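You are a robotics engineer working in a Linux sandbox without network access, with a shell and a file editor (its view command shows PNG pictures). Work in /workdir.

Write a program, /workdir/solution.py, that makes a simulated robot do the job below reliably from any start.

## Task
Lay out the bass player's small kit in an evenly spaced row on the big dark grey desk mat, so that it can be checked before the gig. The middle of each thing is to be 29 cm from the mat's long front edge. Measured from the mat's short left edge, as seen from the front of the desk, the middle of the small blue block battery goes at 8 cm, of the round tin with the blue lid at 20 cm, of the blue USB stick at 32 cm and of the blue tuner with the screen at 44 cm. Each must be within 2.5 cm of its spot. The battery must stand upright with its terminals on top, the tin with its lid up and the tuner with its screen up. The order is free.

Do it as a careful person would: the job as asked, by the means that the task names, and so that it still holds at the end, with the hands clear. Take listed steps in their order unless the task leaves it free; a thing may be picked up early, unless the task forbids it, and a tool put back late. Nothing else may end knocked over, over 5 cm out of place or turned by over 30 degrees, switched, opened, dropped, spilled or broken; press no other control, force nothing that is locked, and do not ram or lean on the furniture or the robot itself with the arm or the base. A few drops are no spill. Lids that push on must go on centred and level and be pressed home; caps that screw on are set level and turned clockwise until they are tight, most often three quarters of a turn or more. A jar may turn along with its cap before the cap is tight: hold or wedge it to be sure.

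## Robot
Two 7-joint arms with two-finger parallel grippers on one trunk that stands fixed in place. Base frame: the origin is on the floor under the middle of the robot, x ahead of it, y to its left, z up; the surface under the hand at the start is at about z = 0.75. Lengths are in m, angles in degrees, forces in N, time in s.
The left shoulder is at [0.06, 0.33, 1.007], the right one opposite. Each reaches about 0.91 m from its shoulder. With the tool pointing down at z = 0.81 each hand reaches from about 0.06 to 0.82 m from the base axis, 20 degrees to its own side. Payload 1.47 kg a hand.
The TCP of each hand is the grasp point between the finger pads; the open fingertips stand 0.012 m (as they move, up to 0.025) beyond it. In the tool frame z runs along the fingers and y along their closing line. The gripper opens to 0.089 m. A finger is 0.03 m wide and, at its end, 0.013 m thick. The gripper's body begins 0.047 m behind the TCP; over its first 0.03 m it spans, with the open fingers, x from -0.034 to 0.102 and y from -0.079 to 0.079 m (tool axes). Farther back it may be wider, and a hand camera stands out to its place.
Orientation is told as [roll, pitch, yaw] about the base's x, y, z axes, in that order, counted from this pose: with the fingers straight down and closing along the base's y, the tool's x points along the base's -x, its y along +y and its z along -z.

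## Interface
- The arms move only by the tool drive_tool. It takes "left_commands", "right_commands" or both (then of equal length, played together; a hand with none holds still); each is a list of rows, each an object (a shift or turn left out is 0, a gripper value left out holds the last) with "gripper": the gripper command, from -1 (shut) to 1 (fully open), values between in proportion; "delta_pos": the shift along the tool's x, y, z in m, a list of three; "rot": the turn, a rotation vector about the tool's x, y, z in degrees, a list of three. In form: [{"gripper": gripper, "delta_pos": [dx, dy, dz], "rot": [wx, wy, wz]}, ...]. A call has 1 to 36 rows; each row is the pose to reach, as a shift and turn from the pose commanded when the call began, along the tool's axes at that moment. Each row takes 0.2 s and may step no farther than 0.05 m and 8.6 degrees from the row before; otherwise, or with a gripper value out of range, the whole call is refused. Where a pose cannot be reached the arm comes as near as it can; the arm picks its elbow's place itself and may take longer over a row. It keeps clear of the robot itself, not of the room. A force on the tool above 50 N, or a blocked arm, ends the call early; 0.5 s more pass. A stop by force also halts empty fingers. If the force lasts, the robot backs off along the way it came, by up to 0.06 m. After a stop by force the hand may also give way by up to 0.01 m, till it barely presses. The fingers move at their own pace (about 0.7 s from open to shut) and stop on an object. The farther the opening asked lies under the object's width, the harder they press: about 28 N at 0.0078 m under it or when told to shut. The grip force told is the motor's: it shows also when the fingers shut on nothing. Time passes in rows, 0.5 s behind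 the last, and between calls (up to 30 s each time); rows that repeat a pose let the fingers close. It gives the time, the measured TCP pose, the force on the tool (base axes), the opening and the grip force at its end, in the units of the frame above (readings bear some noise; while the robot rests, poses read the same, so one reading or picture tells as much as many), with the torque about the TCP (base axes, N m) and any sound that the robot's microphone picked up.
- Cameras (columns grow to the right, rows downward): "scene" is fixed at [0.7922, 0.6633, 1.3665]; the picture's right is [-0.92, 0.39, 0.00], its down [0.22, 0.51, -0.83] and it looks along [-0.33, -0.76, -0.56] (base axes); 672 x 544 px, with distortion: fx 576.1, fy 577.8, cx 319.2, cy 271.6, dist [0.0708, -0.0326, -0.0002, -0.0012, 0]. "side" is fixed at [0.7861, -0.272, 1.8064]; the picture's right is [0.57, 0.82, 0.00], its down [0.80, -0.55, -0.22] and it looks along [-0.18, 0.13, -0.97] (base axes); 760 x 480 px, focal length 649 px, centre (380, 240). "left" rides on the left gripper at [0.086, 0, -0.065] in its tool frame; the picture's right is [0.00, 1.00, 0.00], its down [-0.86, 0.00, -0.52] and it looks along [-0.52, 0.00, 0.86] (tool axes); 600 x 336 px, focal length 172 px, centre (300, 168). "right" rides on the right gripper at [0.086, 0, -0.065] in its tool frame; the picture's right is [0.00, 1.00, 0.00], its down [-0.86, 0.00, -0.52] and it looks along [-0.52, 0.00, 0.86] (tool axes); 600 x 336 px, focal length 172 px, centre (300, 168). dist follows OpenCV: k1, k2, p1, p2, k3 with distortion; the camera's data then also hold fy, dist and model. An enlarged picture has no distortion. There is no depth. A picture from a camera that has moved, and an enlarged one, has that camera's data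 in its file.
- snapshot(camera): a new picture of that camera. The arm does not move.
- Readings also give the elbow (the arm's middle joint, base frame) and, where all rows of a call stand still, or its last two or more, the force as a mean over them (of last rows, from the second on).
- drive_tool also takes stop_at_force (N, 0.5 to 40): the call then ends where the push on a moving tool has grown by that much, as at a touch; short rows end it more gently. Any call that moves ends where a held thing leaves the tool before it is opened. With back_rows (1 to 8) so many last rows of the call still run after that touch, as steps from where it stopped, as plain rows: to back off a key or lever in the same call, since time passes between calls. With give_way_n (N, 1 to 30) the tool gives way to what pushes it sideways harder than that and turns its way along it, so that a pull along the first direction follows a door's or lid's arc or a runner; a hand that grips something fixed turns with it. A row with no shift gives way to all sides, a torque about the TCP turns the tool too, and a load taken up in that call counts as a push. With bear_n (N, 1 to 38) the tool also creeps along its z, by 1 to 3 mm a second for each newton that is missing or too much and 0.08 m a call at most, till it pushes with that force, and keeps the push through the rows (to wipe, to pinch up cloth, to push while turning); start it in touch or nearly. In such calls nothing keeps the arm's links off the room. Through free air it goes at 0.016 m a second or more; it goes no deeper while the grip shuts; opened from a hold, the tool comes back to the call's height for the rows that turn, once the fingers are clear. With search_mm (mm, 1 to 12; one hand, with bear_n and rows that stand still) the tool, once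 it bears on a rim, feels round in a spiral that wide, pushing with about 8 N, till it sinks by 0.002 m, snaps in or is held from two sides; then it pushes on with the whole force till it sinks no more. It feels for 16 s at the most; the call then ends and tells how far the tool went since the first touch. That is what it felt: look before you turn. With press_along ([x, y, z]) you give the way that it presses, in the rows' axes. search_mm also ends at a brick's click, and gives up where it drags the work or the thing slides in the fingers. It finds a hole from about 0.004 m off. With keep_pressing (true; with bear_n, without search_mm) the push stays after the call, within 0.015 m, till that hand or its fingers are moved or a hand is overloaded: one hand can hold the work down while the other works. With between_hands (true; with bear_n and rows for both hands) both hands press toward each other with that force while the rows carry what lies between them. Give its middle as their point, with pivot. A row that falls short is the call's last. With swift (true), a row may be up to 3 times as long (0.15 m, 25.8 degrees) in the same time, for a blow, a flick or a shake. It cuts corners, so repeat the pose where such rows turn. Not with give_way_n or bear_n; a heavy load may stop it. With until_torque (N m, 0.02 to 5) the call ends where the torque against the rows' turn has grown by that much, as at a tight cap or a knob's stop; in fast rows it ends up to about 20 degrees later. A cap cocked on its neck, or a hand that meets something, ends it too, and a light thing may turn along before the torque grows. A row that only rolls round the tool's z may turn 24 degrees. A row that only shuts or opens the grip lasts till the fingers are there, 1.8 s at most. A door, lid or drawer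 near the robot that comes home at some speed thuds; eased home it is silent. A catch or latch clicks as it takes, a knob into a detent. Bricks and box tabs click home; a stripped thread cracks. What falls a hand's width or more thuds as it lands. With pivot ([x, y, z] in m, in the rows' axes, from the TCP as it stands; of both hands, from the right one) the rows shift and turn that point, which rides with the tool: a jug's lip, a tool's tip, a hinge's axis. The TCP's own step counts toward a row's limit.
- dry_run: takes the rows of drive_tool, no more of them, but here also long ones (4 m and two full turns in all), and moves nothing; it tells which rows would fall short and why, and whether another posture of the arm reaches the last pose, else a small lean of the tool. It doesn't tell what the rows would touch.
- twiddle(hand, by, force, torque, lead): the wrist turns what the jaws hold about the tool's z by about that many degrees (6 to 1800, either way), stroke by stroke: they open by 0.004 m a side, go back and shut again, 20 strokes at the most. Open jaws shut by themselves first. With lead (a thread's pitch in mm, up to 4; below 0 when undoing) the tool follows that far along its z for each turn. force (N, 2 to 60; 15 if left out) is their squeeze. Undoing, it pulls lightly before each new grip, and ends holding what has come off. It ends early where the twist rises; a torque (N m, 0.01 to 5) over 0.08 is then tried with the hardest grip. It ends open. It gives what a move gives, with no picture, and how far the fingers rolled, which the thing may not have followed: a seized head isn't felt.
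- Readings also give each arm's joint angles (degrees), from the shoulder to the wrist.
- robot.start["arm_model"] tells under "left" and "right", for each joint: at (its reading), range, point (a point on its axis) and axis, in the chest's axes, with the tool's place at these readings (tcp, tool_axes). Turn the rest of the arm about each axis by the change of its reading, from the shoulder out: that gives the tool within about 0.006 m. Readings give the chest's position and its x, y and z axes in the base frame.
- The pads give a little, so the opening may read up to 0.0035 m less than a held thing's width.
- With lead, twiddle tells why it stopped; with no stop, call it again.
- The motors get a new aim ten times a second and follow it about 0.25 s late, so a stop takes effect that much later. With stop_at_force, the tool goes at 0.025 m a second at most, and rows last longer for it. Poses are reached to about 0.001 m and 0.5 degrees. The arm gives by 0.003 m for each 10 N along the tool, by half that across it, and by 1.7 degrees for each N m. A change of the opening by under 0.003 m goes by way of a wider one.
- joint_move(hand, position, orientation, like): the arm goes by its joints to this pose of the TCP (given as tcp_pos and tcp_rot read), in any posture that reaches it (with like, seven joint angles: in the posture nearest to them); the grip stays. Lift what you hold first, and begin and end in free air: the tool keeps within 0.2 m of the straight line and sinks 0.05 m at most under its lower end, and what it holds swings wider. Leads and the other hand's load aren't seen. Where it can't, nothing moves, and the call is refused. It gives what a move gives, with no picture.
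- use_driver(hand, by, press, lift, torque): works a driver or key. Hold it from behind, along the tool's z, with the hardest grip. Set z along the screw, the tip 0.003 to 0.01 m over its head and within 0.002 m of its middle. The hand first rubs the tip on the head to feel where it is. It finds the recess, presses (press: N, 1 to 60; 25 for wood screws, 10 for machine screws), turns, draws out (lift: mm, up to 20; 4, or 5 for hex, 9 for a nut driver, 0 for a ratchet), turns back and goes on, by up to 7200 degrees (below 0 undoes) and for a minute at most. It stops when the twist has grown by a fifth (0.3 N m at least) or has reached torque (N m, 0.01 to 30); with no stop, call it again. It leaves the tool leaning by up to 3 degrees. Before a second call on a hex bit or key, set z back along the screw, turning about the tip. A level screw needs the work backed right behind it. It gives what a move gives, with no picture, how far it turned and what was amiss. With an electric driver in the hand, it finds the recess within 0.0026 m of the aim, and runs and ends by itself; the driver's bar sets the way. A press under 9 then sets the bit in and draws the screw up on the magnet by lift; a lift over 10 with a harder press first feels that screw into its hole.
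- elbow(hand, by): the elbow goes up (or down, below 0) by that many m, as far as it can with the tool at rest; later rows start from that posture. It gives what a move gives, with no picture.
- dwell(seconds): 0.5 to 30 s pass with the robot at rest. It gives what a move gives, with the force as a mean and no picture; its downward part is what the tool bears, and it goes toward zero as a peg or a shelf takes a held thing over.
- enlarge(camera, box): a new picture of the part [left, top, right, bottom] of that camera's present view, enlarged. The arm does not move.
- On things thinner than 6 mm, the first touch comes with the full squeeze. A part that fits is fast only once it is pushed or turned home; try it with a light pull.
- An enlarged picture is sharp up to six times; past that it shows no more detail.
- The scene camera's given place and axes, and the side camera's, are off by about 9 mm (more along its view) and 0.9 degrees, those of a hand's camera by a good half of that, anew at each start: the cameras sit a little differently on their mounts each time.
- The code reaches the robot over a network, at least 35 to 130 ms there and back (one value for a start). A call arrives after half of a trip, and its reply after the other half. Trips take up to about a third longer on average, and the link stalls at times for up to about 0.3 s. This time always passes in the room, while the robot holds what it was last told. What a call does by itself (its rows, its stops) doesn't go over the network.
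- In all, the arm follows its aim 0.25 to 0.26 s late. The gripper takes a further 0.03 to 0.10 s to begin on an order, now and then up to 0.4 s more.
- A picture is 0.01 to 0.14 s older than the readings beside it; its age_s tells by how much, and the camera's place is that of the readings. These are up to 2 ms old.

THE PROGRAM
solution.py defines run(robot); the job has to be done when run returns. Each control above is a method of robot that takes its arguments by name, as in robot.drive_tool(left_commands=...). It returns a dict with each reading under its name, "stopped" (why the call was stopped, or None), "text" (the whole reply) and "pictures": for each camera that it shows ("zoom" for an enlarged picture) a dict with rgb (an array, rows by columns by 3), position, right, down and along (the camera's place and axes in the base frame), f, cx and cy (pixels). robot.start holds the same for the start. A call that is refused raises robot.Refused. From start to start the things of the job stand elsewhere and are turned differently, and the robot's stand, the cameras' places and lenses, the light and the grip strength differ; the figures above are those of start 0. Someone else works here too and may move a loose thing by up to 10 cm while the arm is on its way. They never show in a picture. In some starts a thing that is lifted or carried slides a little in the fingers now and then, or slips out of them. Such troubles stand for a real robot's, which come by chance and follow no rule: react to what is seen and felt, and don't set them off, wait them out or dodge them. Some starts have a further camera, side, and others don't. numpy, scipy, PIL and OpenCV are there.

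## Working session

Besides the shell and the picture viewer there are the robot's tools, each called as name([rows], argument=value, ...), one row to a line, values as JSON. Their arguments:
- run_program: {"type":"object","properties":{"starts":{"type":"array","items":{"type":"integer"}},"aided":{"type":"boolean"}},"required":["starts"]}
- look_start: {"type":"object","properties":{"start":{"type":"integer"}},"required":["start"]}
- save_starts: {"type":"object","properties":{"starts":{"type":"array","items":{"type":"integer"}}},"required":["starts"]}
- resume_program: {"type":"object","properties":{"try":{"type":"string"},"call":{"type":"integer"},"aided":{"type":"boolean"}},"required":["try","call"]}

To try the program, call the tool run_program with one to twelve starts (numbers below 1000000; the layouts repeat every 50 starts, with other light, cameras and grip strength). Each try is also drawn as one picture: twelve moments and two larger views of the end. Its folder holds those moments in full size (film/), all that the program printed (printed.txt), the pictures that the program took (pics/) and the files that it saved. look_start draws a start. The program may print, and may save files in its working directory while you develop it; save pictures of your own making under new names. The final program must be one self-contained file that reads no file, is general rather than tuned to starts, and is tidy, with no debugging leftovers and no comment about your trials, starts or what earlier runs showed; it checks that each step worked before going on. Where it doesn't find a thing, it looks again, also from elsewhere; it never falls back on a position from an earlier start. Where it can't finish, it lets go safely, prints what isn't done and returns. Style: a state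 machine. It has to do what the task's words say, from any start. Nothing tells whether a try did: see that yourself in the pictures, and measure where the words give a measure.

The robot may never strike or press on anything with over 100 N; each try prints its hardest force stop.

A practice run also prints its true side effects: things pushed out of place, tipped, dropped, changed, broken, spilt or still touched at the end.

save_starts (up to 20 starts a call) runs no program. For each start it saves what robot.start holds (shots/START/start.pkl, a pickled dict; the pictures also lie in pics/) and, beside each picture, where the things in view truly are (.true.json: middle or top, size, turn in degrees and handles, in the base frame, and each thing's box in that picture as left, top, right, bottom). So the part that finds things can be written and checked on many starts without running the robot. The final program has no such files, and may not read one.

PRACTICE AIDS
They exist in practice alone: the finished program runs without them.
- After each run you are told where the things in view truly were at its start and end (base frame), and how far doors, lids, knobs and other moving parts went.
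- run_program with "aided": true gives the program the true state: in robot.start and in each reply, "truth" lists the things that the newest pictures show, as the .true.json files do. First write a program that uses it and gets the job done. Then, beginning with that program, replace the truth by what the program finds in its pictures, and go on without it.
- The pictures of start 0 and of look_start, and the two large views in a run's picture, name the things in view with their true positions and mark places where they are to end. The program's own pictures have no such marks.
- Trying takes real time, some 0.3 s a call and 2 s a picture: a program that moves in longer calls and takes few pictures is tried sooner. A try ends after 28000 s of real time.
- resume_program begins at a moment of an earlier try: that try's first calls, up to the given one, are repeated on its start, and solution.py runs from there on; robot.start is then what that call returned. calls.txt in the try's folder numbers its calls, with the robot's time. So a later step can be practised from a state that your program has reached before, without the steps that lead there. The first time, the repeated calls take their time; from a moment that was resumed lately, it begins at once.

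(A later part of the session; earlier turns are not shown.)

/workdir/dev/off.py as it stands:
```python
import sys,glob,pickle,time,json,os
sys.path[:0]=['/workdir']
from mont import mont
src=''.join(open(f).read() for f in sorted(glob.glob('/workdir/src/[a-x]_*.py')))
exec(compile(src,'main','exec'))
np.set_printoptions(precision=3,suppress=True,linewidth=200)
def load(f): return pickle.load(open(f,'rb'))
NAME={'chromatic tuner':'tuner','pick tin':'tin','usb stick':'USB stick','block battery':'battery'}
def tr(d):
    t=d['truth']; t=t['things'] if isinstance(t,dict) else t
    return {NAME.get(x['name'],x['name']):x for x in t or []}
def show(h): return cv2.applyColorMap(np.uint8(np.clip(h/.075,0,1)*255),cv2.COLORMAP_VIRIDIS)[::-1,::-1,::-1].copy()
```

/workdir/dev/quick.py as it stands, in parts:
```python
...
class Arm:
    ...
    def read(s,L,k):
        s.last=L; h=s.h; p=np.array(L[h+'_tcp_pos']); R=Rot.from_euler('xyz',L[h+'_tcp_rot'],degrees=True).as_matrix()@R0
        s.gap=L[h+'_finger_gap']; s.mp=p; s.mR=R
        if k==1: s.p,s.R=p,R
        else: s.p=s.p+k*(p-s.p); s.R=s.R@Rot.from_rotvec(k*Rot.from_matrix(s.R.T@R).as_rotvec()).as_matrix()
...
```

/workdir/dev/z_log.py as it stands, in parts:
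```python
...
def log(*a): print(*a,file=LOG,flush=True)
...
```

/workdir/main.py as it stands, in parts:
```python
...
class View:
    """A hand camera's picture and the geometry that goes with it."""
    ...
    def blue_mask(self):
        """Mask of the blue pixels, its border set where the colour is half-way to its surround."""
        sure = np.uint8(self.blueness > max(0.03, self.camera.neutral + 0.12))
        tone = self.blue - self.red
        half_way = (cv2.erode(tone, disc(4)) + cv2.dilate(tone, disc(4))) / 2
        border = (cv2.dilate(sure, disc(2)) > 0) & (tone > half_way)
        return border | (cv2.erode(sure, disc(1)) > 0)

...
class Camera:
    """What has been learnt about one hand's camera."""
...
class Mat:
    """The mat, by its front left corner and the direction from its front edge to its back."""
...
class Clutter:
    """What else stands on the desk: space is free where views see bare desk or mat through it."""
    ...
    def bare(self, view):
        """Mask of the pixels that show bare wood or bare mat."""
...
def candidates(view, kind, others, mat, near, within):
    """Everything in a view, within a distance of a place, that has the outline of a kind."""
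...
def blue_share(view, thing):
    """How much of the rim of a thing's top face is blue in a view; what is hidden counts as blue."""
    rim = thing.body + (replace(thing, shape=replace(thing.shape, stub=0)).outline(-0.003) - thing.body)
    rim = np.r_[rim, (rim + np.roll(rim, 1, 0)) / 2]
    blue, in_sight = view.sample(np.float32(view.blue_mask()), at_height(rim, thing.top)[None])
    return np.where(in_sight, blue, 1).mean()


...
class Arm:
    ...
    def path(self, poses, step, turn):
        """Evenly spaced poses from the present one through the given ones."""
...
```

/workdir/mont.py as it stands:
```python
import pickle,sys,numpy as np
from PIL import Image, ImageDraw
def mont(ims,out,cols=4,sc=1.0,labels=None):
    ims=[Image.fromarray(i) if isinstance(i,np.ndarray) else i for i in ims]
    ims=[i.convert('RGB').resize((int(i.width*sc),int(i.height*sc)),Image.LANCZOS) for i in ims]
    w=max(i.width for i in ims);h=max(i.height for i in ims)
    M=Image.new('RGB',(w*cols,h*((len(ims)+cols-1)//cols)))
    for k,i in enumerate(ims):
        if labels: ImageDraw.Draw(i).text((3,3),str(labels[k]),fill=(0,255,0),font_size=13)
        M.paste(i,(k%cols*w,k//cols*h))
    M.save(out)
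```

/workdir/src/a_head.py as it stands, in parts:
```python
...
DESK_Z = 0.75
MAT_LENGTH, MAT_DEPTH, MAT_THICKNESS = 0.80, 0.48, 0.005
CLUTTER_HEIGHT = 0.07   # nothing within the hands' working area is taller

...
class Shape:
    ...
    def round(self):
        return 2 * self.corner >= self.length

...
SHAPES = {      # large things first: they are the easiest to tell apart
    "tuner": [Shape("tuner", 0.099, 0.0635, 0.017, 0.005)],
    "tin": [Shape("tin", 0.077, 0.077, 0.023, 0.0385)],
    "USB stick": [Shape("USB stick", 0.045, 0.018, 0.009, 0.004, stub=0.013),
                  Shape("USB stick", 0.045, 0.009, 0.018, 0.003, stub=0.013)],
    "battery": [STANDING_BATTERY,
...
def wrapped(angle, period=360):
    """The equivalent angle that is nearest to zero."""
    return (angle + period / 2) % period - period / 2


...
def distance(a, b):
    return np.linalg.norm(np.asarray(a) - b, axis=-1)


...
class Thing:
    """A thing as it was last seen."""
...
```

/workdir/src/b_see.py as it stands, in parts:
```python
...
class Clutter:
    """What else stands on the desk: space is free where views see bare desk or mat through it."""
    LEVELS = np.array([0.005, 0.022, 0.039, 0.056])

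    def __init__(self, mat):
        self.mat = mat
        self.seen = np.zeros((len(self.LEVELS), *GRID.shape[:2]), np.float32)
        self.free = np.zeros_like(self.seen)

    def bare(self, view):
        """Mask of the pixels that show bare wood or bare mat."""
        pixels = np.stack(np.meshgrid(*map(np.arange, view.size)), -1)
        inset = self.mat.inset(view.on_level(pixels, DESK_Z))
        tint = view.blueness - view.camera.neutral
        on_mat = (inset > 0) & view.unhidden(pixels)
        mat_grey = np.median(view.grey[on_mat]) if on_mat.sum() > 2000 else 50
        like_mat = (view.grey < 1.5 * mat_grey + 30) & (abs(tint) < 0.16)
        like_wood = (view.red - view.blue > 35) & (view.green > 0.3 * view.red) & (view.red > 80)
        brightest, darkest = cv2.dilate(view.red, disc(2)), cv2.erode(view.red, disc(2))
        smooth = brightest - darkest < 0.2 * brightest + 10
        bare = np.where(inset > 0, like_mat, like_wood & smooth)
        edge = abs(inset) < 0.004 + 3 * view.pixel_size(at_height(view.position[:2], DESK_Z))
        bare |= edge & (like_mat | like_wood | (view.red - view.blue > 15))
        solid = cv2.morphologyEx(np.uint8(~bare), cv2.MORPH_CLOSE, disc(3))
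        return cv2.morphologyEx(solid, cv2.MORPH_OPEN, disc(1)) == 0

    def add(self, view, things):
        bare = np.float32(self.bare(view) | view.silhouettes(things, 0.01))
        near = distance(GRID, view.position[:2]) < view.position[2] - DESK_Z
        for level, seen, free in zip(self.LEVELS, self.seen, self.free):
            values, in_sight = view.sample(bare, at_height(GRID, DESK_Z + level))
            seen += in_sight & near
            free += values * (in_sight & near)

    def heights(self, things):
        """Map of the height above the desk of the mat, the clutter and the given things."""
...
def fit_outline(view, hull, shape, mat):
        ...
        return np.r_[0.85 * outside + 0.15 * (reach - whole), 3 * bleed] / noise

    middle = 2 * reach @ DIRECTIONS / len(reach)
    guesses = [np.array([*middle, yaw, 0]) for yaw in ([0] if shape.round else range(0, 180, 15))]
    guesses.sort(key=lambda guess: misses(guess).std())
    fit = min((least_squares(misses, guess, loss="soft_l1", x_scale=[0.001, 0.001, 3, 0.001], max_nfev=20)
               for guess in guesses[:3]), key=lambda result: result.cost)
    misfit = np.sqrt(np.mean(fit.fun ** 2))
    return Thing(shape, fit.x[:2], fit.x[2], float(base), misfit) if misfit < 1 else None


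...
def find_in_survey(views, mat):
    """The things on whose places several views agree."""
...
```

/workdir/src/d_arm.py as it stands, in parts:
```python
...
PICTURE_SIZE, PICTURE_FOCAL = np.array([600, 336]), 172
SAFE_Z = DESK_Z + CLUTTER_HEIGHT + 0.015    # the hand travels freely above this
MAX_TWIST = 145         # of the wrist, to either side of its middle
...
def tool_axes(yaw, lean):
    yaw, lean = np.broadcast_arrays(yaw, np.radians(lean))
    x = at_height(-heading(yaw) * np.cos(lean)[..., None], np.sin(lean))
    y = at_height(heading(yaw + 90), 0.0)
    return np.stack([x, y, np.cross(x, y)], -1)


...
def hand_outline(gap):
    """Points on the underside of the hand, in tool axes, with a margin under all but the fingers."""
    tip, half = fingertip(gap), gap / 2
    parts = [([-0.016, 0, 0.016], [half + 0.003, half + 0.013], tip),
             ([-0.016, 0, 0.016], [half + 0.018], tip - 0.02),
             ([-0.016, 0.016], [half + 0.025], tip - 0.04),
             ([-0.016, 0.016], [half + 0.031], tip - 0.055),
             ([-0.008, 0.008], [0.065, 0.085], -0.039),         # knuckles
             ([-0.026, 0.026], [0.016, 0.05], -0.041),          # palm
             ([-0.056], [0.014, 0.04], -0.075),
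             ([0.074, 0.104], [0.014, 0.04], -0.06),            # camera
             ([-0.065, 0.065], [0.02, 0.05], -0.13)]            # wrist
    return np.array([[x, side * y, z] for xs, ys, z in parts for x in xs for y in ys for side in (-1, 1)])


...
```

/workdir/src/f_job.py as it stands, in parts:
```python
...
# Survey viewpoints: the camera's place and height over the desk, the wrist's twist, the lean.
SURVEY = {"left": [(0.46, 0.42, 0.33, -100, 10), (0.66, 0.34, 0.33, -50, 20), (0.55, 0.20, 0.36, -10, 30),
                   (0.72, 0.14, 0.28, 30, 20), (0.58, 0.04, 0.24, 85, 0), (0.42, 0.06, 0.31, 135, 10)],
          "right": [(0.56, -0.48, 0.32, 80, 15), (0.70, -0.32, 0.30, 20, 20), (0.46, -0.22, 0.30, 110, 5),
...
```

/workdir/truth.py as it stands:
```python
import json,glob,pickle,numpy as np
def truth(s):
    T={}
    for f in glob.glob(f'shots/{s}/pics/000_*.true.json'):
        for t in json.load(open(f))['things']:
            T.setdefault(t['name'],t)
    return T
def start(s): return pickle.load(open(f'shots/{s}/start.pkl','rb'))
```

```bash
cd /workdir && cut -c1-190 runs/010_start0/log.txt | sed 's/np.float64//g' | head -150; cat > /tmp/sv.py <<'E'
exec(open('/workdir/dev/off.py').read())
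d=sys.argv[1]
ims=[load(f)['pic']['rgb'] for f in sorted(glob.glob(d+'/*_survey_*.pkl'))][:12]
ims.append(cv2.imread(d+'/map.png')[:336,60:660,::-1].copy())
mont(ims,'v/a.png',3,1.0)
E
python /tmp/sv.py runs/010_start0
```

```text
SURVEY None left
    joint l 3.8 0 [0.5195, 0.6212, 1.05] [   0    0 -148] F [0.0, -0.6, -0.3] gap 0.0888 0.0 [-33  13   0  87   0  80   0]   
    joint r 7.4 0 [0.5198, -0.6203, 1.0499] [  0   0 148] F [0.4, -0.5, -0.3] gap 0.0887 0.0 [-32  13  -1  87   0  80   0]   
    drive l 11.4 17 [0.4575, 0.4922, 1.0023] [ 0 10 93] F [0.0, 0.5, 0.2] gap 0.0888 0.1 [ -29   -6    2  117   10   73 -117]   
   pic 0
    drive l 13.4 7 [0.6234, 0.3841, 0.9895] [  0  20 131] F [-0.6, -0.2, -0.9] gap 0.0888 0.0 [-19  10   8 104  19  57 -70]   
   pic 1
    drive l 15.5 7 [0.5088, 0.2167, 1.0103] [  0  30 155] F [-0.1, 0.1, 0.1] gap 0.0888 0.2 [-12 -23  24 141  28  33 -33]   
   pic 2
    drive l 18.3 7 [0.6633, 0.1245, 0.939] [   0   20 -166] F [-0.4, -0.4, -0.6] gap 0.0888 0.1 [-10  28  38  96 -38  51  58]   
   pic 3
    drive l 21.2 8 [0.5303, -0.0316, 0.9253] [   0    0 -124] F [-0.6, 0.3, -0.3] gap 0.0888 0.0 [  7  31  39  89 -20  67 106]   
   pic 4
    drive l 23.3 7 [0.4298, -0.0126, 0.9816] [  0  10 -82] F [0.5, -0.5, 0.1] gap 0.0888 0.0 [ 15  15  34  98 -14  79 151]   
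   pic 5
    joint l 27.3 0 [0.5205, 0.6203, 1.0502] [   0    0 -148] F [-0.1, 0.1, 0.6] gap 0.0888 0.1 [-32  13   0  87   0  80   0]   
    drive r 30.6 14 [0.5306, -0.5384, 0.9848] [   0   15 -117] F [0.3, 0.5, -0.2] gap 0.0887 0.1 [-35   8   5 105  15  68 -99]   
   pic 6
    drive r 32.8 7 [0.6473, -0.3403, 0.958] [   0   20 -159] F [0.6, 0.1, 1.3] gap 0.0887 0.2 [-15  11  12 111   9  40 -30]   
   pic 7
    drive r 36.6 16 [0.5071, -0.2867, 0.978] [  0   5 -55] F [-0.3, 0.4, 0.1] gap 0.0887 0.0 [ -16   -2   20  117    5   68 -124]   
   pic 8
    drive r 40.7 17 [0.6521, -0.1085, 0.9329] [   0   25 -170] F [0.3, 0.0, 0.1] gap 0.0887 0.0 [ 11  18  11 108 -17  30  24]   
   pic 9
    drive r 42.9 8 [0.505, 0.0667, 0.9395] [  0   5 144] F [0.2, -0.6, 0.2] gap 0.0887 0.1 [ 34  26  11  88 -11  66  85]   
   pic 10
    drive r 45.4 9 [0.4396, 0.052, 1.0021] [ 0 10 89] F [0.0, -0.2, -0.2] gap 0.0887 0.1 [ 44  19   5  86  -8  83 141]   
   pic 11
  mat Mat(corner=array([ 0.33957883, -0.01506989]), yaw=(-1.2379361321009794)) [(array([-0.003 ,  0.0051,  0.0065, -0.0026,  0.0063, -0.0033]), np.float32(-0.08407194)), (array([ 0
  est tuner [0.5089 0.2684] 90 h 0.017 misfit 0.37 True err [0.9 0.4] 0 tilt 0
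  est tin [0.6012 0.2712] 176 h 0.023 misfit 0.18 True err [1.2 1.2] 86 tilt 0
  est USB stick [0.6309 0.05  ] -89 h 0.009 misfit 0.32 True err [ 0.9 -0. ] 1 tilt 0
  est battery [0.6184 0.1887] 56 h 0.045 misfit 0.25 False err [0.4 0.7] 3 tilt 0
CHOOSE None right
  plan tuner right [  0.509   0.268   0.782 269.512  20.   ] [  0.616  -0.458   0.787 178.762  20.   ] strain 1.1 [0.073 0.086]  cpu 0.5
LOOK tuner right
    drive r 76.5 23 [0.5012, 0.1851, 0.9127] [   0   15 -112] F [-0.3, -0.6, -0.2] gap 0.0887 0.0 [ 25  38  31  83 -18  50 -10]   
    drive r 77.8 4 [0.5086, 0.2034, 0.8977] [  0  15 -90] F [0.0, 0.0, 1.0] gap 0.0887 0.0 [ 22  47  38  74 -20  56 -32]   
   pic 12
  est tuner [0.5083 0.2693] 90 h 0.017 misfit 0.17 True err [0.3 1.3] 0 tilt 0
CHOOSE tuner right
  plan tuner right [  0.508   0.269   0.782 269.862  20.   ] [  0.616  -0.458   0.787 178.762  20.   ] strain 1.1 [0.073 0.086]  cpu 0.5
REACH tuner right
    drive r 79.9 3 [0.5052, 0.2706, 0.8624] [  0  20 -90] F [0.0, 0.4, -0.7] gap 0.0729 0.0 [ 30  58  36  61 -22  53 -31]   
    drive r 82.7 6 [0.507, 0.2692, 0.8138] [  0  20 -90] F [-1.1, 0.2, 0.0] gap 0.0729 0.0 [ 30  62  35  63 -22  48 -32]   
   pic 13
GRASP tuner right
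    drive r 84.8 5 [0.5084, 0.2679, 0.7814] [  0  20 -90] F [1.1, 0.4, 0.5] gap 0.0729 0.0 [ 31  64  34  63 -23  45 -32]   
    drive r 86.4 4 [0.5084, 0.2679, 0.7816] [  0  20 -90] F [-0.3, -0.6, 0.2] gap 0.0641 27.8 [ 31  64  34  63 -23  45 -32]   
CARRY tuner right
    drive r 88.0 4 [0.5098, 0.2674, 0.8179] [  0  20 -90] F [-0.3, -0.2, -0.6] gap 0.0641 27.8 [ 30  61  35  62 -22  48 -32]   
    drive r 93.2 23 [0.602, -0.159, 0.815] [   0   20 -144] F [-0.4, 0.3, -0.8] gap 0.0641 27.5 [-11  24  27 123 -10  17 -14]   
    drive r 96.9 16 [0.6144, -0.4591, 0.8181] [  0  20 179] F [-0.6, 0.2, 0.1] gap 0.0641 28.2 [-29  22  15 124  -2  16 -12]   
SET_DOWN tuner right
    drive r 98.4 3 [0.6148, -0.4593, 0.7989] [  0  20 179] F [-0.4, -0.1, -0.2] gap 0.0641 28.1 [-28  25  14 124  -3  13 -12]   
    drive r 100.0 8 [0.6155, -0.4592, 0.7917] [  0  20 179] F [0.4, 0.0, 0.7] gap 0.0641 28.0 [-28  26  14 124  -3  12 -12] stopped in row 5 (right hand): the force on the tool changed by as
    drive r 101.6 4 [0.6143, -0.4589, 0.7916] [  0  20 179] F [1.0, 0.0, 0.0] gap 0.0853 0.0 [-28  26  14 124  -3  11 -12]   
LOOK tuner right
    drive r 103.1 5 [0.615, -0.4577, 0.8642] [  0  20 179] F [-0.2, -0.3, -0.7] gap 0.0853 0.0 [-30  16  17 123   0  22 -14]   
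    drive r 104.3 3 [0.549, -0.4578, 0.9005] [  0  15 179] F [-0.1, -0.1, -0.4] gap 0.089 0.0 [-33   3  17 130   6  32 -19]   
   pic 14
  est tuner [ 0.6151 -0.4582] 179 h 0.017 misfit 0.16 True err [0.1 0.8] 0 tilt 0
CHOOSE tuner right
    drive r 107.7 4 [0.5534, -0.4572, 0.9992] [  0  15 179] F [-0.2, 0.4, 0.2] gap 0.089 0.1 [-32  -4  16 120   6  49 -18]   
    joint r 109.8 0 [0.5202, -0.6195, 1.0496] [  0   0 148] F [0.0, 0.0, 0.5] gap 0.089 0.1 [-33  13   1  87   0  80   0]   
  plan tin left [   0.6      0.272    0.775 2305.909   20.   ] [  0.618  -0.218   0.78  148.762  20.   ] strain 0.0 [0.089 0.089]  cpu 1.5
LOOK tin left
    drive l 112.5 11 [0.5453, 0.3086, 0.8965] [  0  15 146] F [0.6, 0.4, -0.6] gap 0.0888 0.1 [-14   1  14 132  14  35 -44]   
   pic 15
  est tin [0.6006 0.2702] 176 h 0.023 misfit 0.10 True err [0.6 0.2] 86 tilt 0
CHOOSE tin left
  plan tin left [   0.6      0.271    0.775 2305.856   20.   ] [  0.618  -0.218   0.78  148.762  20.   ] strain 0.0 [0.089 0.089]  cpu 0.6
REACH tin left
    drive l 114.8 3 [0.5998, 0.272, 0.8644] [  0  20 146] F [-0.1, 0.3, 0.8] gap 0.0888 0.1 [-12  13  16 126  15  25 -44]   
    drive l 117.6 7 [0.6007, 0.2703, 0.8128] [  0  20 146] F [-0.5, -0.3, -0.1] gap 0.0888 0.1 [-11  20  16 127  16  17 -45]   
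   pic 16
GRASP tin left
    drive l 120.1 5 [0.599, 0.2692, 0.7756] [  0  20 146] F [0.1, -0.2, -0.1] gap 0.0888 0.0 [-11  25  17 127  16  12 -46]   
    drive l 121.8 4 [0.599, 0.2693, 0.776] [  0  20 146] F [-0.1, 0.3, 0.7] gap 0.0766 28.5 [-11  25  17 127  16  12 -46]   
CARRY tin left
    drive l 123.5 5 [0.5998, 0.27, 0.8265] [  0  20 146] F [0.3, 0.1, 0.0] gap 0.0766 28.1 [-11  18  17 127  15  19 -44]   
    drive l 128.7 23 [0.6128, -0.1572, 0.8062] [  0  20 149] F [-0.4, 0.2, 0.6] gap 0.0766 28.1 [42 50  1 76 -8 34 16]   
    drive l 130.0 4 [0.6189, -0.2147, 0.8096] [  0  20 149] F [-0.9, 0.0, -0.8] gap 0.0766 28.0 [45 62  0 54 -7 45 18]   
SET_DOWN tin left
    drive l 131.5 3 [0.6182, -0.2173, 0.7934] [  0  20 149] F [-0.3, -0.2, 0.0] gap 0.0766 27.9 [45 64  0 52 -7 44 19]   
    drive l 133.2 8 [0.6178, -0.2183, 0.7809] [  0  20 149] F [-0.1, -0.3, -0.6] gap 0.0766 27.9 [45 66  0 52 -7 43 19] stopped in row 6 (left hand): the force on the tool changed by as much
    drive l 134.8 4 [0.6178, -0.2183, 0.781] [  0  20 149] F [-0.2, 0.5, 0.5] gap 0.0888 0.1 [45 66  0 52 -7 43 19]   
LOOK tin left
    drive l 136.5 6 [0.6177, -0.2172, 0.8649] [  0  20 149] F [0.3, 0.8, 0.4] gap 0.0888 0.0 [45 59  1 50 -7 51 18]   
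    drive l 137.7 3 [0.5634, -0.1836, 0.9013] [  0  15 149] F [-0.2, -0.2, 0.4] gap 0.0888 0.1 [46 43  2 70 -6 52 19]   
   pic 17
  est tin [ 0.6189 -0.2183] 0 h 0.023 misfit 0.37 True err [0.9 0.7] 87 tilt 0
CHOOSE tin left
  plan battery left [  0.618   0.188   0.785 235.852  10.   ] [  0.619  -0.098   0.79  178.762  10.   ] strain 0.3 [0.04 0.04]  cpu 2.3
LOOK battery left
    drive l 143.5 13 [0.5824, 0.1336, 0.9018] [   0   15 -124] F [0.1, 0.4, -0.1] gap 0.0888 0.1 [ 46  20 -23 105  -8  54  86]   
   pic 18
  est battery [0.6184 0.1881] 54 h 0.045 misfit 0.13 True err [0.4 0.1] 1 tilt 0
CHOOSE battery left
  plan battery left [  0.618   0.187   0.785 233.765  10.   ] [  0.619  -0.098   0.79  178.762  10.   ] strain 0.2 [0.04 0.04]  cpu 1.2
REACH battery left
    drive l 146.5 3 [0.6193, 0.1865, 0.8654] [   0   10 -126] F [0.1, 0.0, -0.3] gap 0.0395 0.1 [ 36  26 -21 103   0  49  71]   
    drive l 147.9 3 [0.6183, 0.1874, 0.8452] [   0   10 -126] F [1.0, -0.2, -1.1] gap 0.0395 0.0 [ 36  27 -21 105   0  46  71]   
   pic 19
LOOK battery left
    drive l 149.1 2 [0.6175, 0.187, 0.8656] [   0   10 -126] F [-0.1, -0.4, -0.5] gap 0.0395 0.1 [ 36  25 -21 104  -1  49  71]   
    drive l 150.3 3 [0.577, 0.1327, 0.8987] [   0   15 -126] F [-0.1, 0.7, -0.1] gap 0.0892 0.0 [ 46  19 -22 108 -10  52  85]   
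   pic 20
  est battery [0.6185 0.1883] 54 h 0.045 misfit 0.12 True err [0.5 0.3] 1 tilt 0
CHOOSE battery left
  plan battery left [  0.618   0.187   0.785 233.661  10.   ] [  0.619  -0.098   0.79  178.762  10.   ] strain 0.2 [0.04 0.04]  cpu 1.2
REACH battery left
    drive l 153.2 3 [0.6185, 0.1894, 0.8622] [   0   10 -126] F [0.0, -0.2, -0.1] gap 0.0387 0.0 [ 36  26 -21 104  -1  48  71]   
    drive l 154.7 3 [0.6175, 0.1886, 0.8439] [   0   10 -126] F [0.3, 0.7, 0.7] gap 0.0387 0.0 [ 36  27 -21 105   0  46  71]   
   pic 21
GRASP battery left
    drive l 158.0 7 [0.6171, 0.1878, 0.7852] [   0   10 -126] F [-0.5, 0.3, 0.1] gap 0.0387 0.0 [ 36  34 -21 107   2  39  70]   
    drive l 159.6 4 [0.6171, 0.1878, 0.7852] [   0   10 -126] F [-0.4, 0.2, 0.8] gap 0.0176 27.9 [ 36  34 -21 107   2  38  70]   
CARRY battery left
    drive l 161.1 4 [0.6169, 0.1863, 0.8147] [   0   10 -126] F [-0.1, 0.3, -0.6] gap 0.0176 27.9 [ 36  30 -21 106   1  42  71]   
    drive l 164.9 16 [0.6186, -0.0975, 0.8205] [  0  10 179] F [0.1, -0.5, -0.8] gap 0.0176 27.9 [41 50 -3 70 -4 52 40]   
SET_DOWN battery left
    drive l 166.3 3 [0.6206, -0.0972, 0.8009] [  0  10 179] F [-0.7, 0.5, 0.2] gap 0.0176 27.9 [41 52 -4 70 -4 51 40]   
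    drive l 168.3 8 [0.6183, -0.0987, 0.7902] [  0  10 179] F [0.3, -0.2, 0.7] gap 0.0176 28.2 [42 53 -4 70 -4 50 41] stopped in row 7 (left hand): the force on the tool changed by as much a
    drive l 169.8 4 [0.6183, -0.0988, 0.7902] [  0  10 179] F [-0.9, 0.0, -0.8] gap 0.0394 0.2 [42 53 -4 70 -4 50 41]   
LOOK battery left
    drive l 171.4 5 [0.6176, -0.0992, 0.8635] [  0  10 179] F [0.6, -1.3, -0.5] gap 0.0394 0.1 [42 47 -4 67 -4 58 40]   
    drive l 172.6 3 [0.5531, -0.0979, 0.9009] [  0  15 179] F [-0.1, 0.4, 0.4] gap 0.0885 0.0 [48 31 -6 89 -9 49 48]   
   pic 22
  est battery [ 0.6191 -0.0984] 178 h 0.045 misfit 0.19 True err [0.1 0.6] -1 tilt 0
CHOOSE battery left
  plan USB stick left [  0.631   0.056   0.784 180.      0.   ] [  0.588   0.031   0.784 180.      0.   ] strain 5.2 [0. 0.] SLIDE cpu 1.1
LOOK USB stick left
    drive l 175.7 5 [0.567, 0.0536, 0.9024] [  0  15 180] F [0.1, -0.3, 0.6] gap 0.0885 0.0 [ 38  16  -8 112  -8  39  36]   
   pic 23
  est USB stick [0.6306 0.05  ] -90 h 0.009 misfit 0.34 True err [0.6 0. ] 0 tilt 0
CHOOSE USB stick left
    drive l 178.3 4 [0.5674, 0.0541, 1.0023] [  0  15 180] F [-0.2, 0.1, 0.1] gap 0.0885 0.1 [ 38  10  -8 103  -8  55  34]   
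    joint l 181.2 0 [0.5205, 0.6192, 1.0498] [   0    0 -148] F [-0.4, 0.3, 0.0] gap 0.0885 0.0 [-30  13  -3  87   1  80   0]   
  plan USB stick right [  0.631   0.055   0.784 269.923  10.   ] [  0.623  -0.338   0.789 178.762  10.   ] strain 3.9 [0.024 0.04 ]  cpu 1.0
LOOK USB stick right
    drive r 186.1 18 [0.6319, -0.0179, 0.9022] [  0  15 -90] F [0.1, 0.5, 0.0] gap 0.089 0.0 [  3  38  30  83  -5  57 -61]   
   pic 24
  est USB stick [0.6302 0.0503] -90 h 0.009 misfit 0.41 True err [0.2 0.3] 0 tilt 0
CHOOSE USB stick right
  plan USB stick right [  0.63    0.056   0.784 269.975  10.   ] [  0.623  -0.338   0.789 178.762  10.   ] strain 2.4 [0.024 0.04 ]  cpu 0.6
REACH USB stick right
    drive r 188.7 4 [0.6317, 0.0576, 0.8624] [  0  10 -90] F [-0.6, -0.1, -0.2] gap 0.0235 0.0 [ 16  49  25  68 -12  61 -52]   
    drive r 191.6 7 [0.6306, 0.0545, 0.8094] [  0  10 -90] F [-0.3, 0.4, 0.2] gap 0.0235 0.1 [ 16  52  24  72 -13  54 -53]   
   pic 25
```

View /workdir/v/a.png

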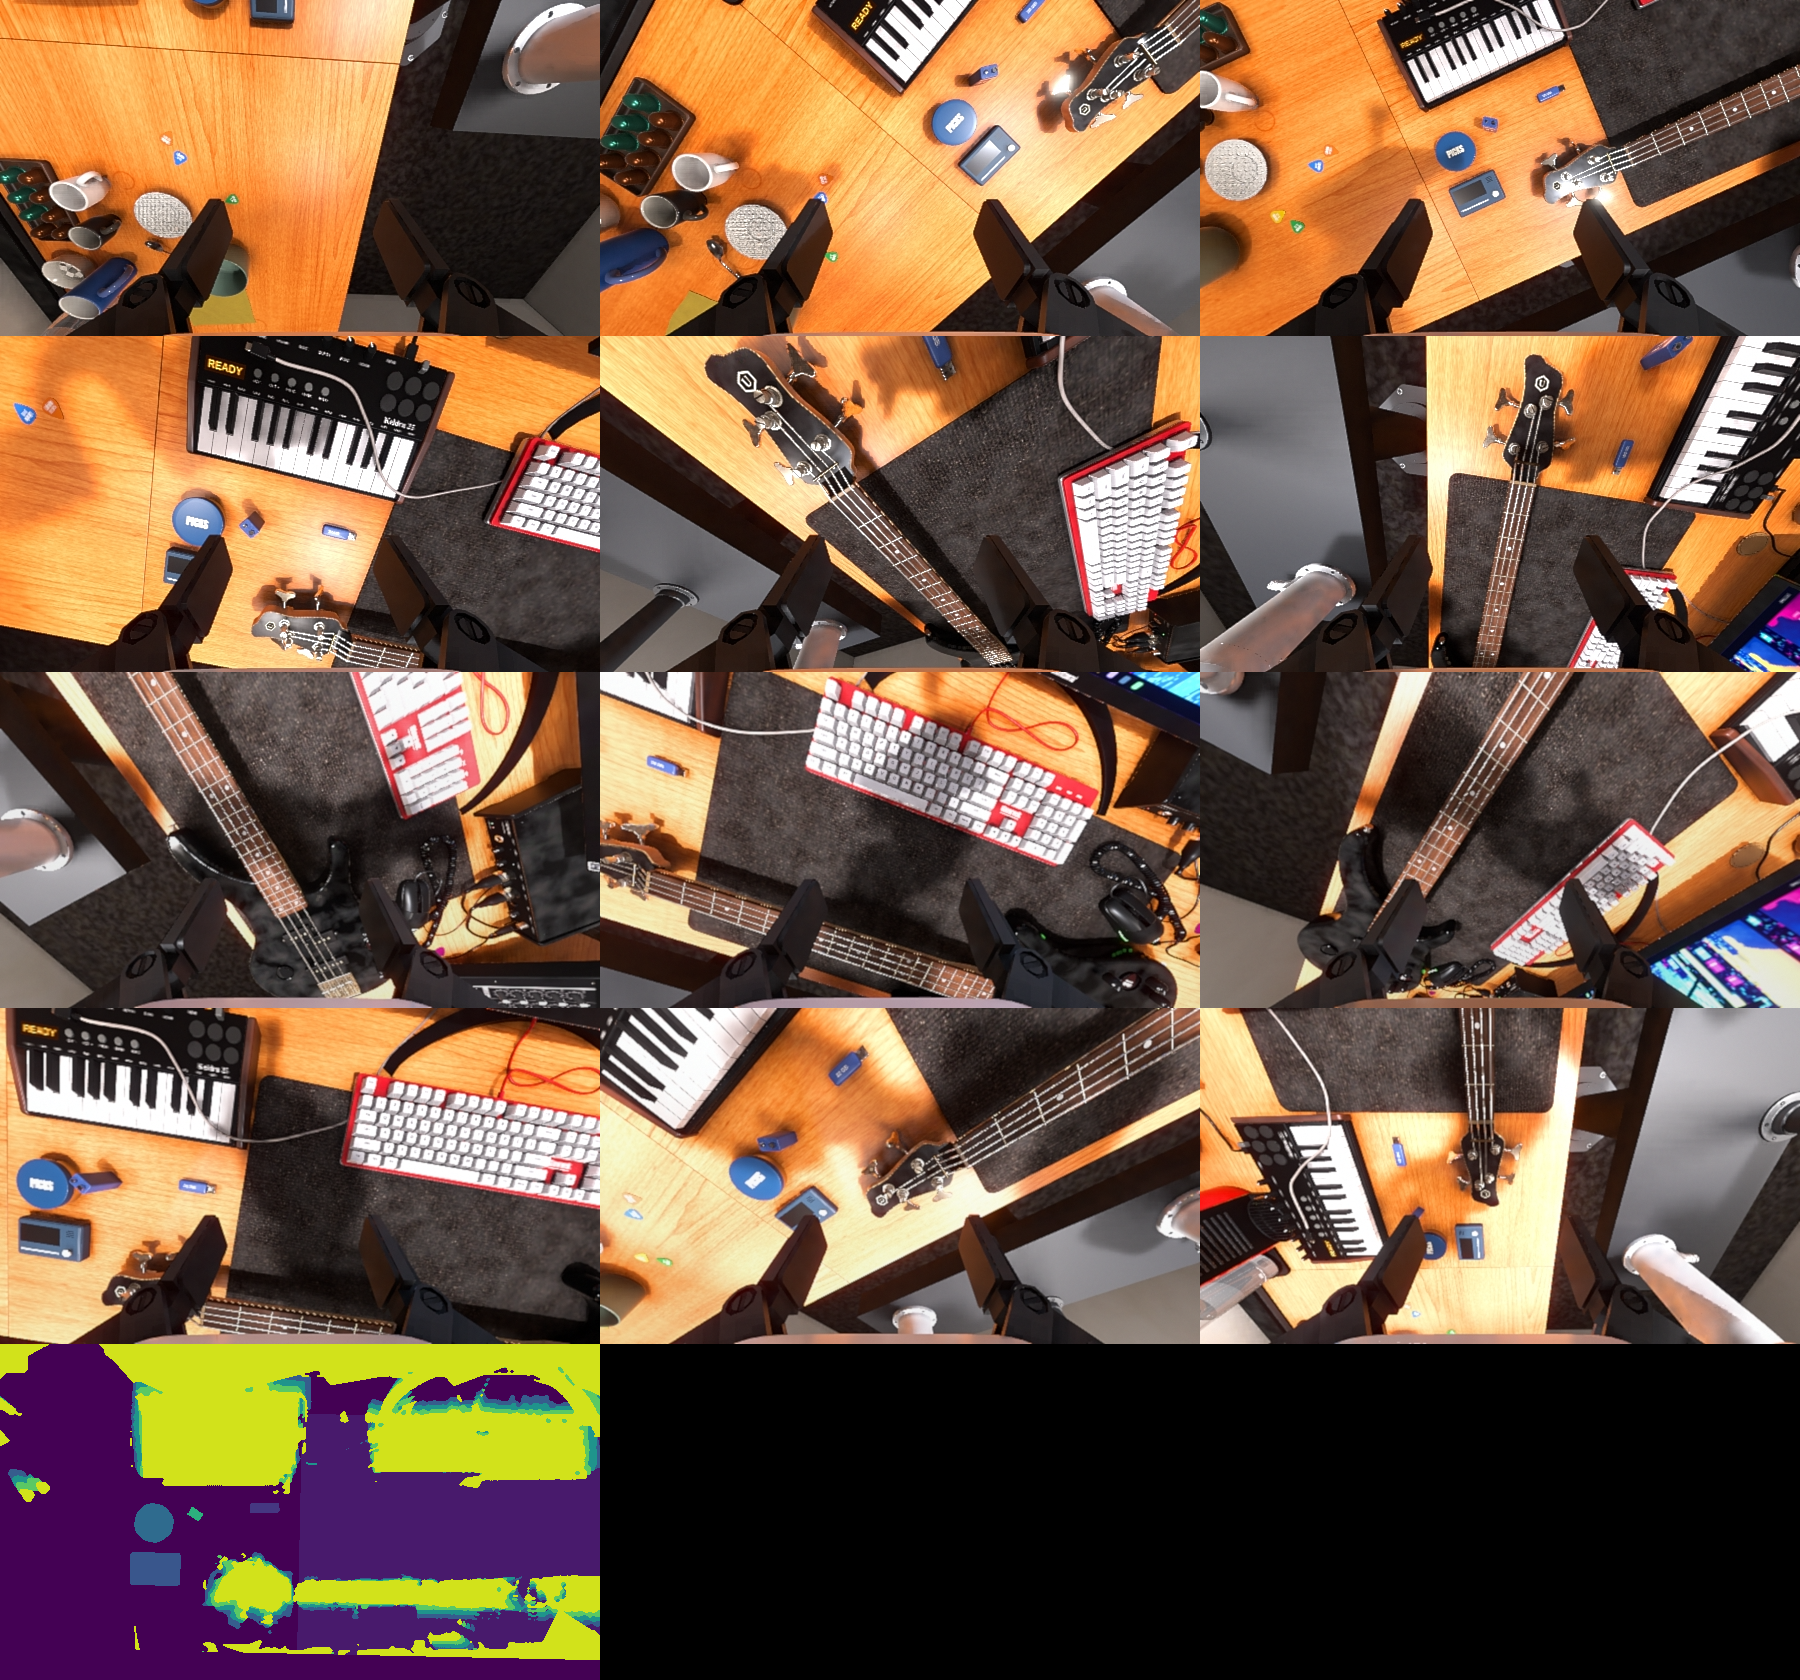

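```bash
cd /workdir && cat >> dev/off.py <<'E'
def view_of(f):
    x=load(f); c=Camera(); d=os.path.dirname(f)
    y=x
    if x['mat'] is None:
        y=[z for z in map(load,sorted(glob.glob(d+'/*_%s.pkl'%x['hand']))) if z['mat']][0]
    c.mount,c.neutral=y['mount'],y['neutral']
    return View(x['pic'],c),Mat(*y['mat']),{n:Thing(SHAPES[n][t[0]],*t[1:]) for n,t in x['things'].items()},x
E
cat > /tmp/t6.py <<'E'
exec(open('/workdir/dev/off.py').read())
from truth import start
print([j['range'] for j in start(0)['arm_model']['left']['joints']] if 'joints' in start(0)['arm_model']['left'] else start(0)['arm_model']['left'])
ims=[]
for n in (19,21):
    v,mat,th,x=view_of(glob.glob('runs/010_start0/%02d_*'%n)[0]); t=th['battery']
    print([(q.shape.height,q.body-t.body,q.yaw-t.yaw,q.misfit) for q in candidates(v,'battery',[],mat,t.middle,.05)],blue_share(v,t))
    m=v.rgb.copy(); m[v.blue_mask()]=[255,0,255]; ims+=[v.rgb,m]
for n in (6,8,10,11):
    v,mat,th,x=view_of(glob.glob('runs/010_start0/%02d_*'%n)[0]); b=Clutter(mat).bare(v); m=v.rgb.copy(); m[b]=m[b]//3+np.uint8([0,100,0]); ims+=[m]
mont(ims,'v/a.png',3,1)
E
python /tmp/t6.py | cut -c1-1800
```

```text
{'at': [39.56, -11.56, -13.31, 123.74, -2.86, 67.54, -152.4], 'range': [[-175.0, 175.0], [-116.0, 118.0], [-175.0, 175.0], [-3.0, 181.0], [-175.0, 175.0], [-95.0, 178.0], [-175.0, 175.0]], 'point': [[0.06, 0.33, 0.0], [0.06, 0.33, 0.0], [0.0147, 0.3674, 0.2871], [0.061, 0.3448, 0.2973], [0.3695, 0.1879, 0.238], [0.3695, 0.1879, 0.238], [0.4369, 0.1527, 0.141]], 'axis': [[0.0, 0.0, -1.0], [0.6369, 0.771, 0.0], [0.1545, -0.1276, -0.9797], [0.4458, 0.8939, -0.0461], [-0.819, 0.4282, 0.3821], [0.4633, 0.8862, 0.0], [0.0001, 0.0, 1.0]], 'slides': [False, False, False, False, False, False, False], 'tcp': [0.4369, 0.1527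, -0.0088], 'tool_axes': [[-1.0, -0.0001, 0.0001], [-0.0001, 1.0, 0.0], [-0.0001, 0.0, -1.0]]}
[] 0.7291667
[(0.045, array([-0.001, -0.001]), np.float64(-0.09258568659735289), np.float64(0.489306678000953))] 0.9791667
```

View /workdir/v/a.png

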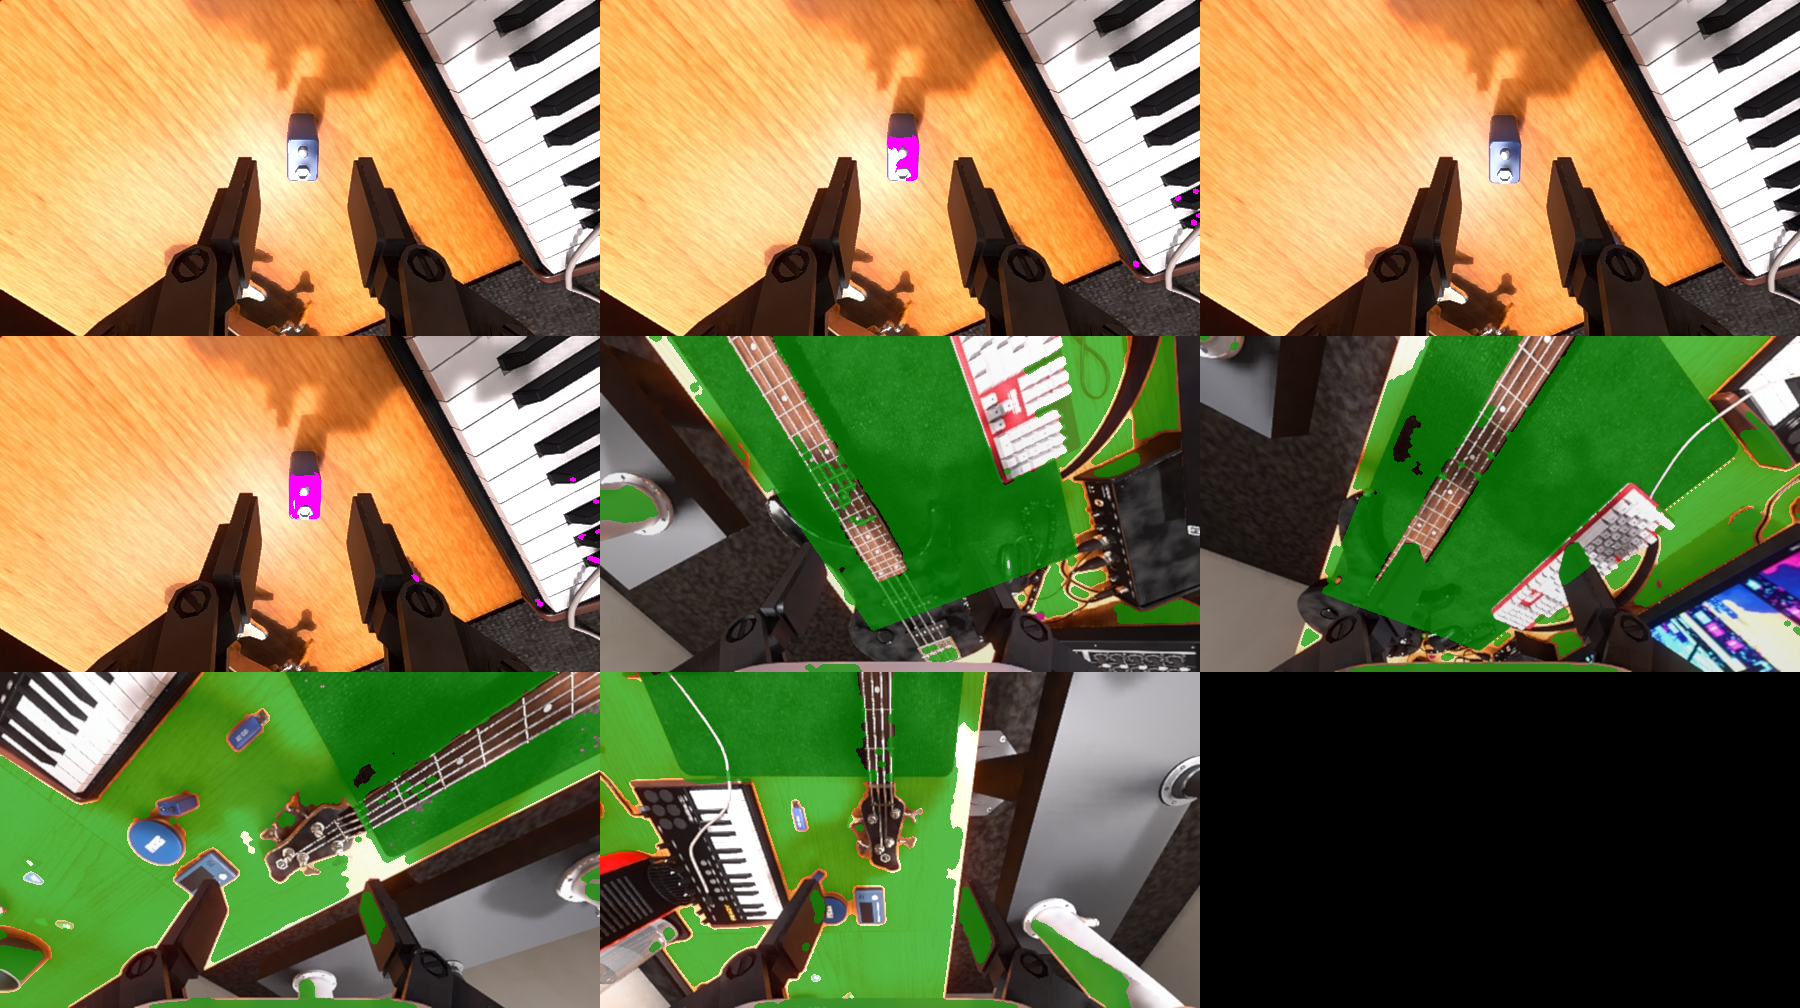

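```bash
cd /workdir && python - <<'E'
def sub(p,*pairs):
    s=open(p).read()
    for a,b in zip(pairs[::2],pairs[1::2]):
        assert s.count(a)==1,(p,a,s.count(a)); s=s.replace(a,b)
    open(p,'w').write(s)
import inspect
open('dev/sub.py','w').write('''def sub(p,*pairs):
    p='/workdir/src/'+p; s=open(p).read()
    for a,b in zip(pairs[::2],pairs[1::2]):
        assert s.count(a)==1,(p,a,s.count(a)); s=s.replace(a,b)
    open(p,'w').write(s)
''')
sub('src/a_head.py','CLUTTER_HEIGHT = 0.07   #','CLUTTER_HEIGHT = 0.064  #')
sub('src/b_see.py','LEVELS = np.array([0.005, 0.022, 0.039, 0.056])','LEVELS = np.array([0.005, 0.02, 0.035, 0.05])',
'''        tint = view.blueness - view.camera.neutral
''','''        tint = cv2.GaussianBlur(view.blueness, (0, 0), 1.5) - view.camera.neutral
''',
'''        like_mat = (view.grey < 1.5 * mat_grey + 30) & (abs(tint) < 0.16)
''','''        like_mat = (view.grey < 1.5 * mat_grey + 25) & (tint > -0.1) & (tint < 0.2)
''',
'''        smooth = brightest - darkest < 0.2 * brightest + 10
        bare = np.where(inset > 0, like_mat, like_wood & smooth)
''','''        bare = np.where(inset > 0, like_mat & (brightest - darkest < 0.45 * brightest + 15),
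                        like_wood & (brightest - darkest < 0.2 * brightest + 10))
''',
'Thing(shape, fit.x[:2], fit.x[2], float(base), misfit)','Thing(shape, fit.x[:2], wrapped(fit.x[2]), float(base), misfit)')
sub('src/d_arm.py','[0.065, 0.085], -0.039),','[0.065, 0.085], -0.041),','SAFE_Z = DESK_Z + CLUTTER_HEIGHT + 0.015','SAFE_Z = DESK_Z + CLUTTER_HEIGHT + 0.021')
sub('src/f_job.py','(0.46, 0.42, 0.33, -100, 10), (0.66, 0.34, 0.33, -50, 20), (0.55, 0.20, 0.36, -10, 30),','(0.52, 0.40, 0.32, 70, 20), (0.68, 0.32, 0.33, -30, 20), (0.55, 0.20, 0.36, -10, 30),',
'(0.58, 0.04, 0.24, 85, 0)','(0.60, 0.06, 0.26, -60, 0)')
E
cat > /tmp/t7.py <<'E'
exec(open('/workdir/dev/off.py').read())
import re
X=[]
for l in open('runs/010_start0/log.txt'):
    m=re.match(r'\s+drive (.) \S+ \d+ \[(.*?)\] \[(.*?)\].*\[(.*?)\]',l)
    if not m: continue
    p=np.array(eval(m[2])); r=[float(x) for x in m[3].split()]; j=[float(x) for x in m[4].split()]
    z=tool_axes(r[2],r[1])[:,2]; S=np.array([.06,.33 if m[1]=='l' else -.33,1.007]); w=p-.247*z-S; a=w@z; b=distance(w,a*z)-.076; D=np.hypot(a,b)
    beta=np.degrees(np.arctan2(b,a)); g=np.degrees(np.arccos(np.clip((.351**2+D*D-.297**2)/(2*.351*D),-1,1)))
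    X.append((beta-g,j[5]))
X=np.array(X); print(X[np.argsort(X[:,1])][::5].round().T)
ims=[]
for d in ['runs/010_start0']:
    V=[view_of(f) for f in sorted(glob.glob(d+'/*survey*.pkl'))]; mat=V[0][1]; V=[v[0] for v in V]; th=find_in_survey(V,mat); cl=Clutter(mat)
    for v in V: cl.add(v,th.values())
    ims.append(show(cl.heights(th.values())))
    for n in (6,8,10):
        v=V[n]; b=cl.bare(v); m=v.rgb.copy(); m[b]=m[b]//3+np.uint8([0,100,0]); ims+=[m]
    for n in (14,17,22,23):
        v=view_of(glob.glob(d+'/%02d_*'%n)[0])[0]; b=cl.bare(v); m=v.rgb.copy(); m[b]=m[b]//3+np.uint8([0,100,0]); ims+=[m]
mont(ims,'v/a.png',3,.85)
E
python /tmp/t7.py
```

```text
[[25. 28. 37. 44. 47. 53. 57. 59. 62. 62. 65. 67. 67. 78. 95.]
 [11. 16. 25. 31. 35. 40. 44. 46. 49. 50. 51. 54. 57. 67. 83.]]
```

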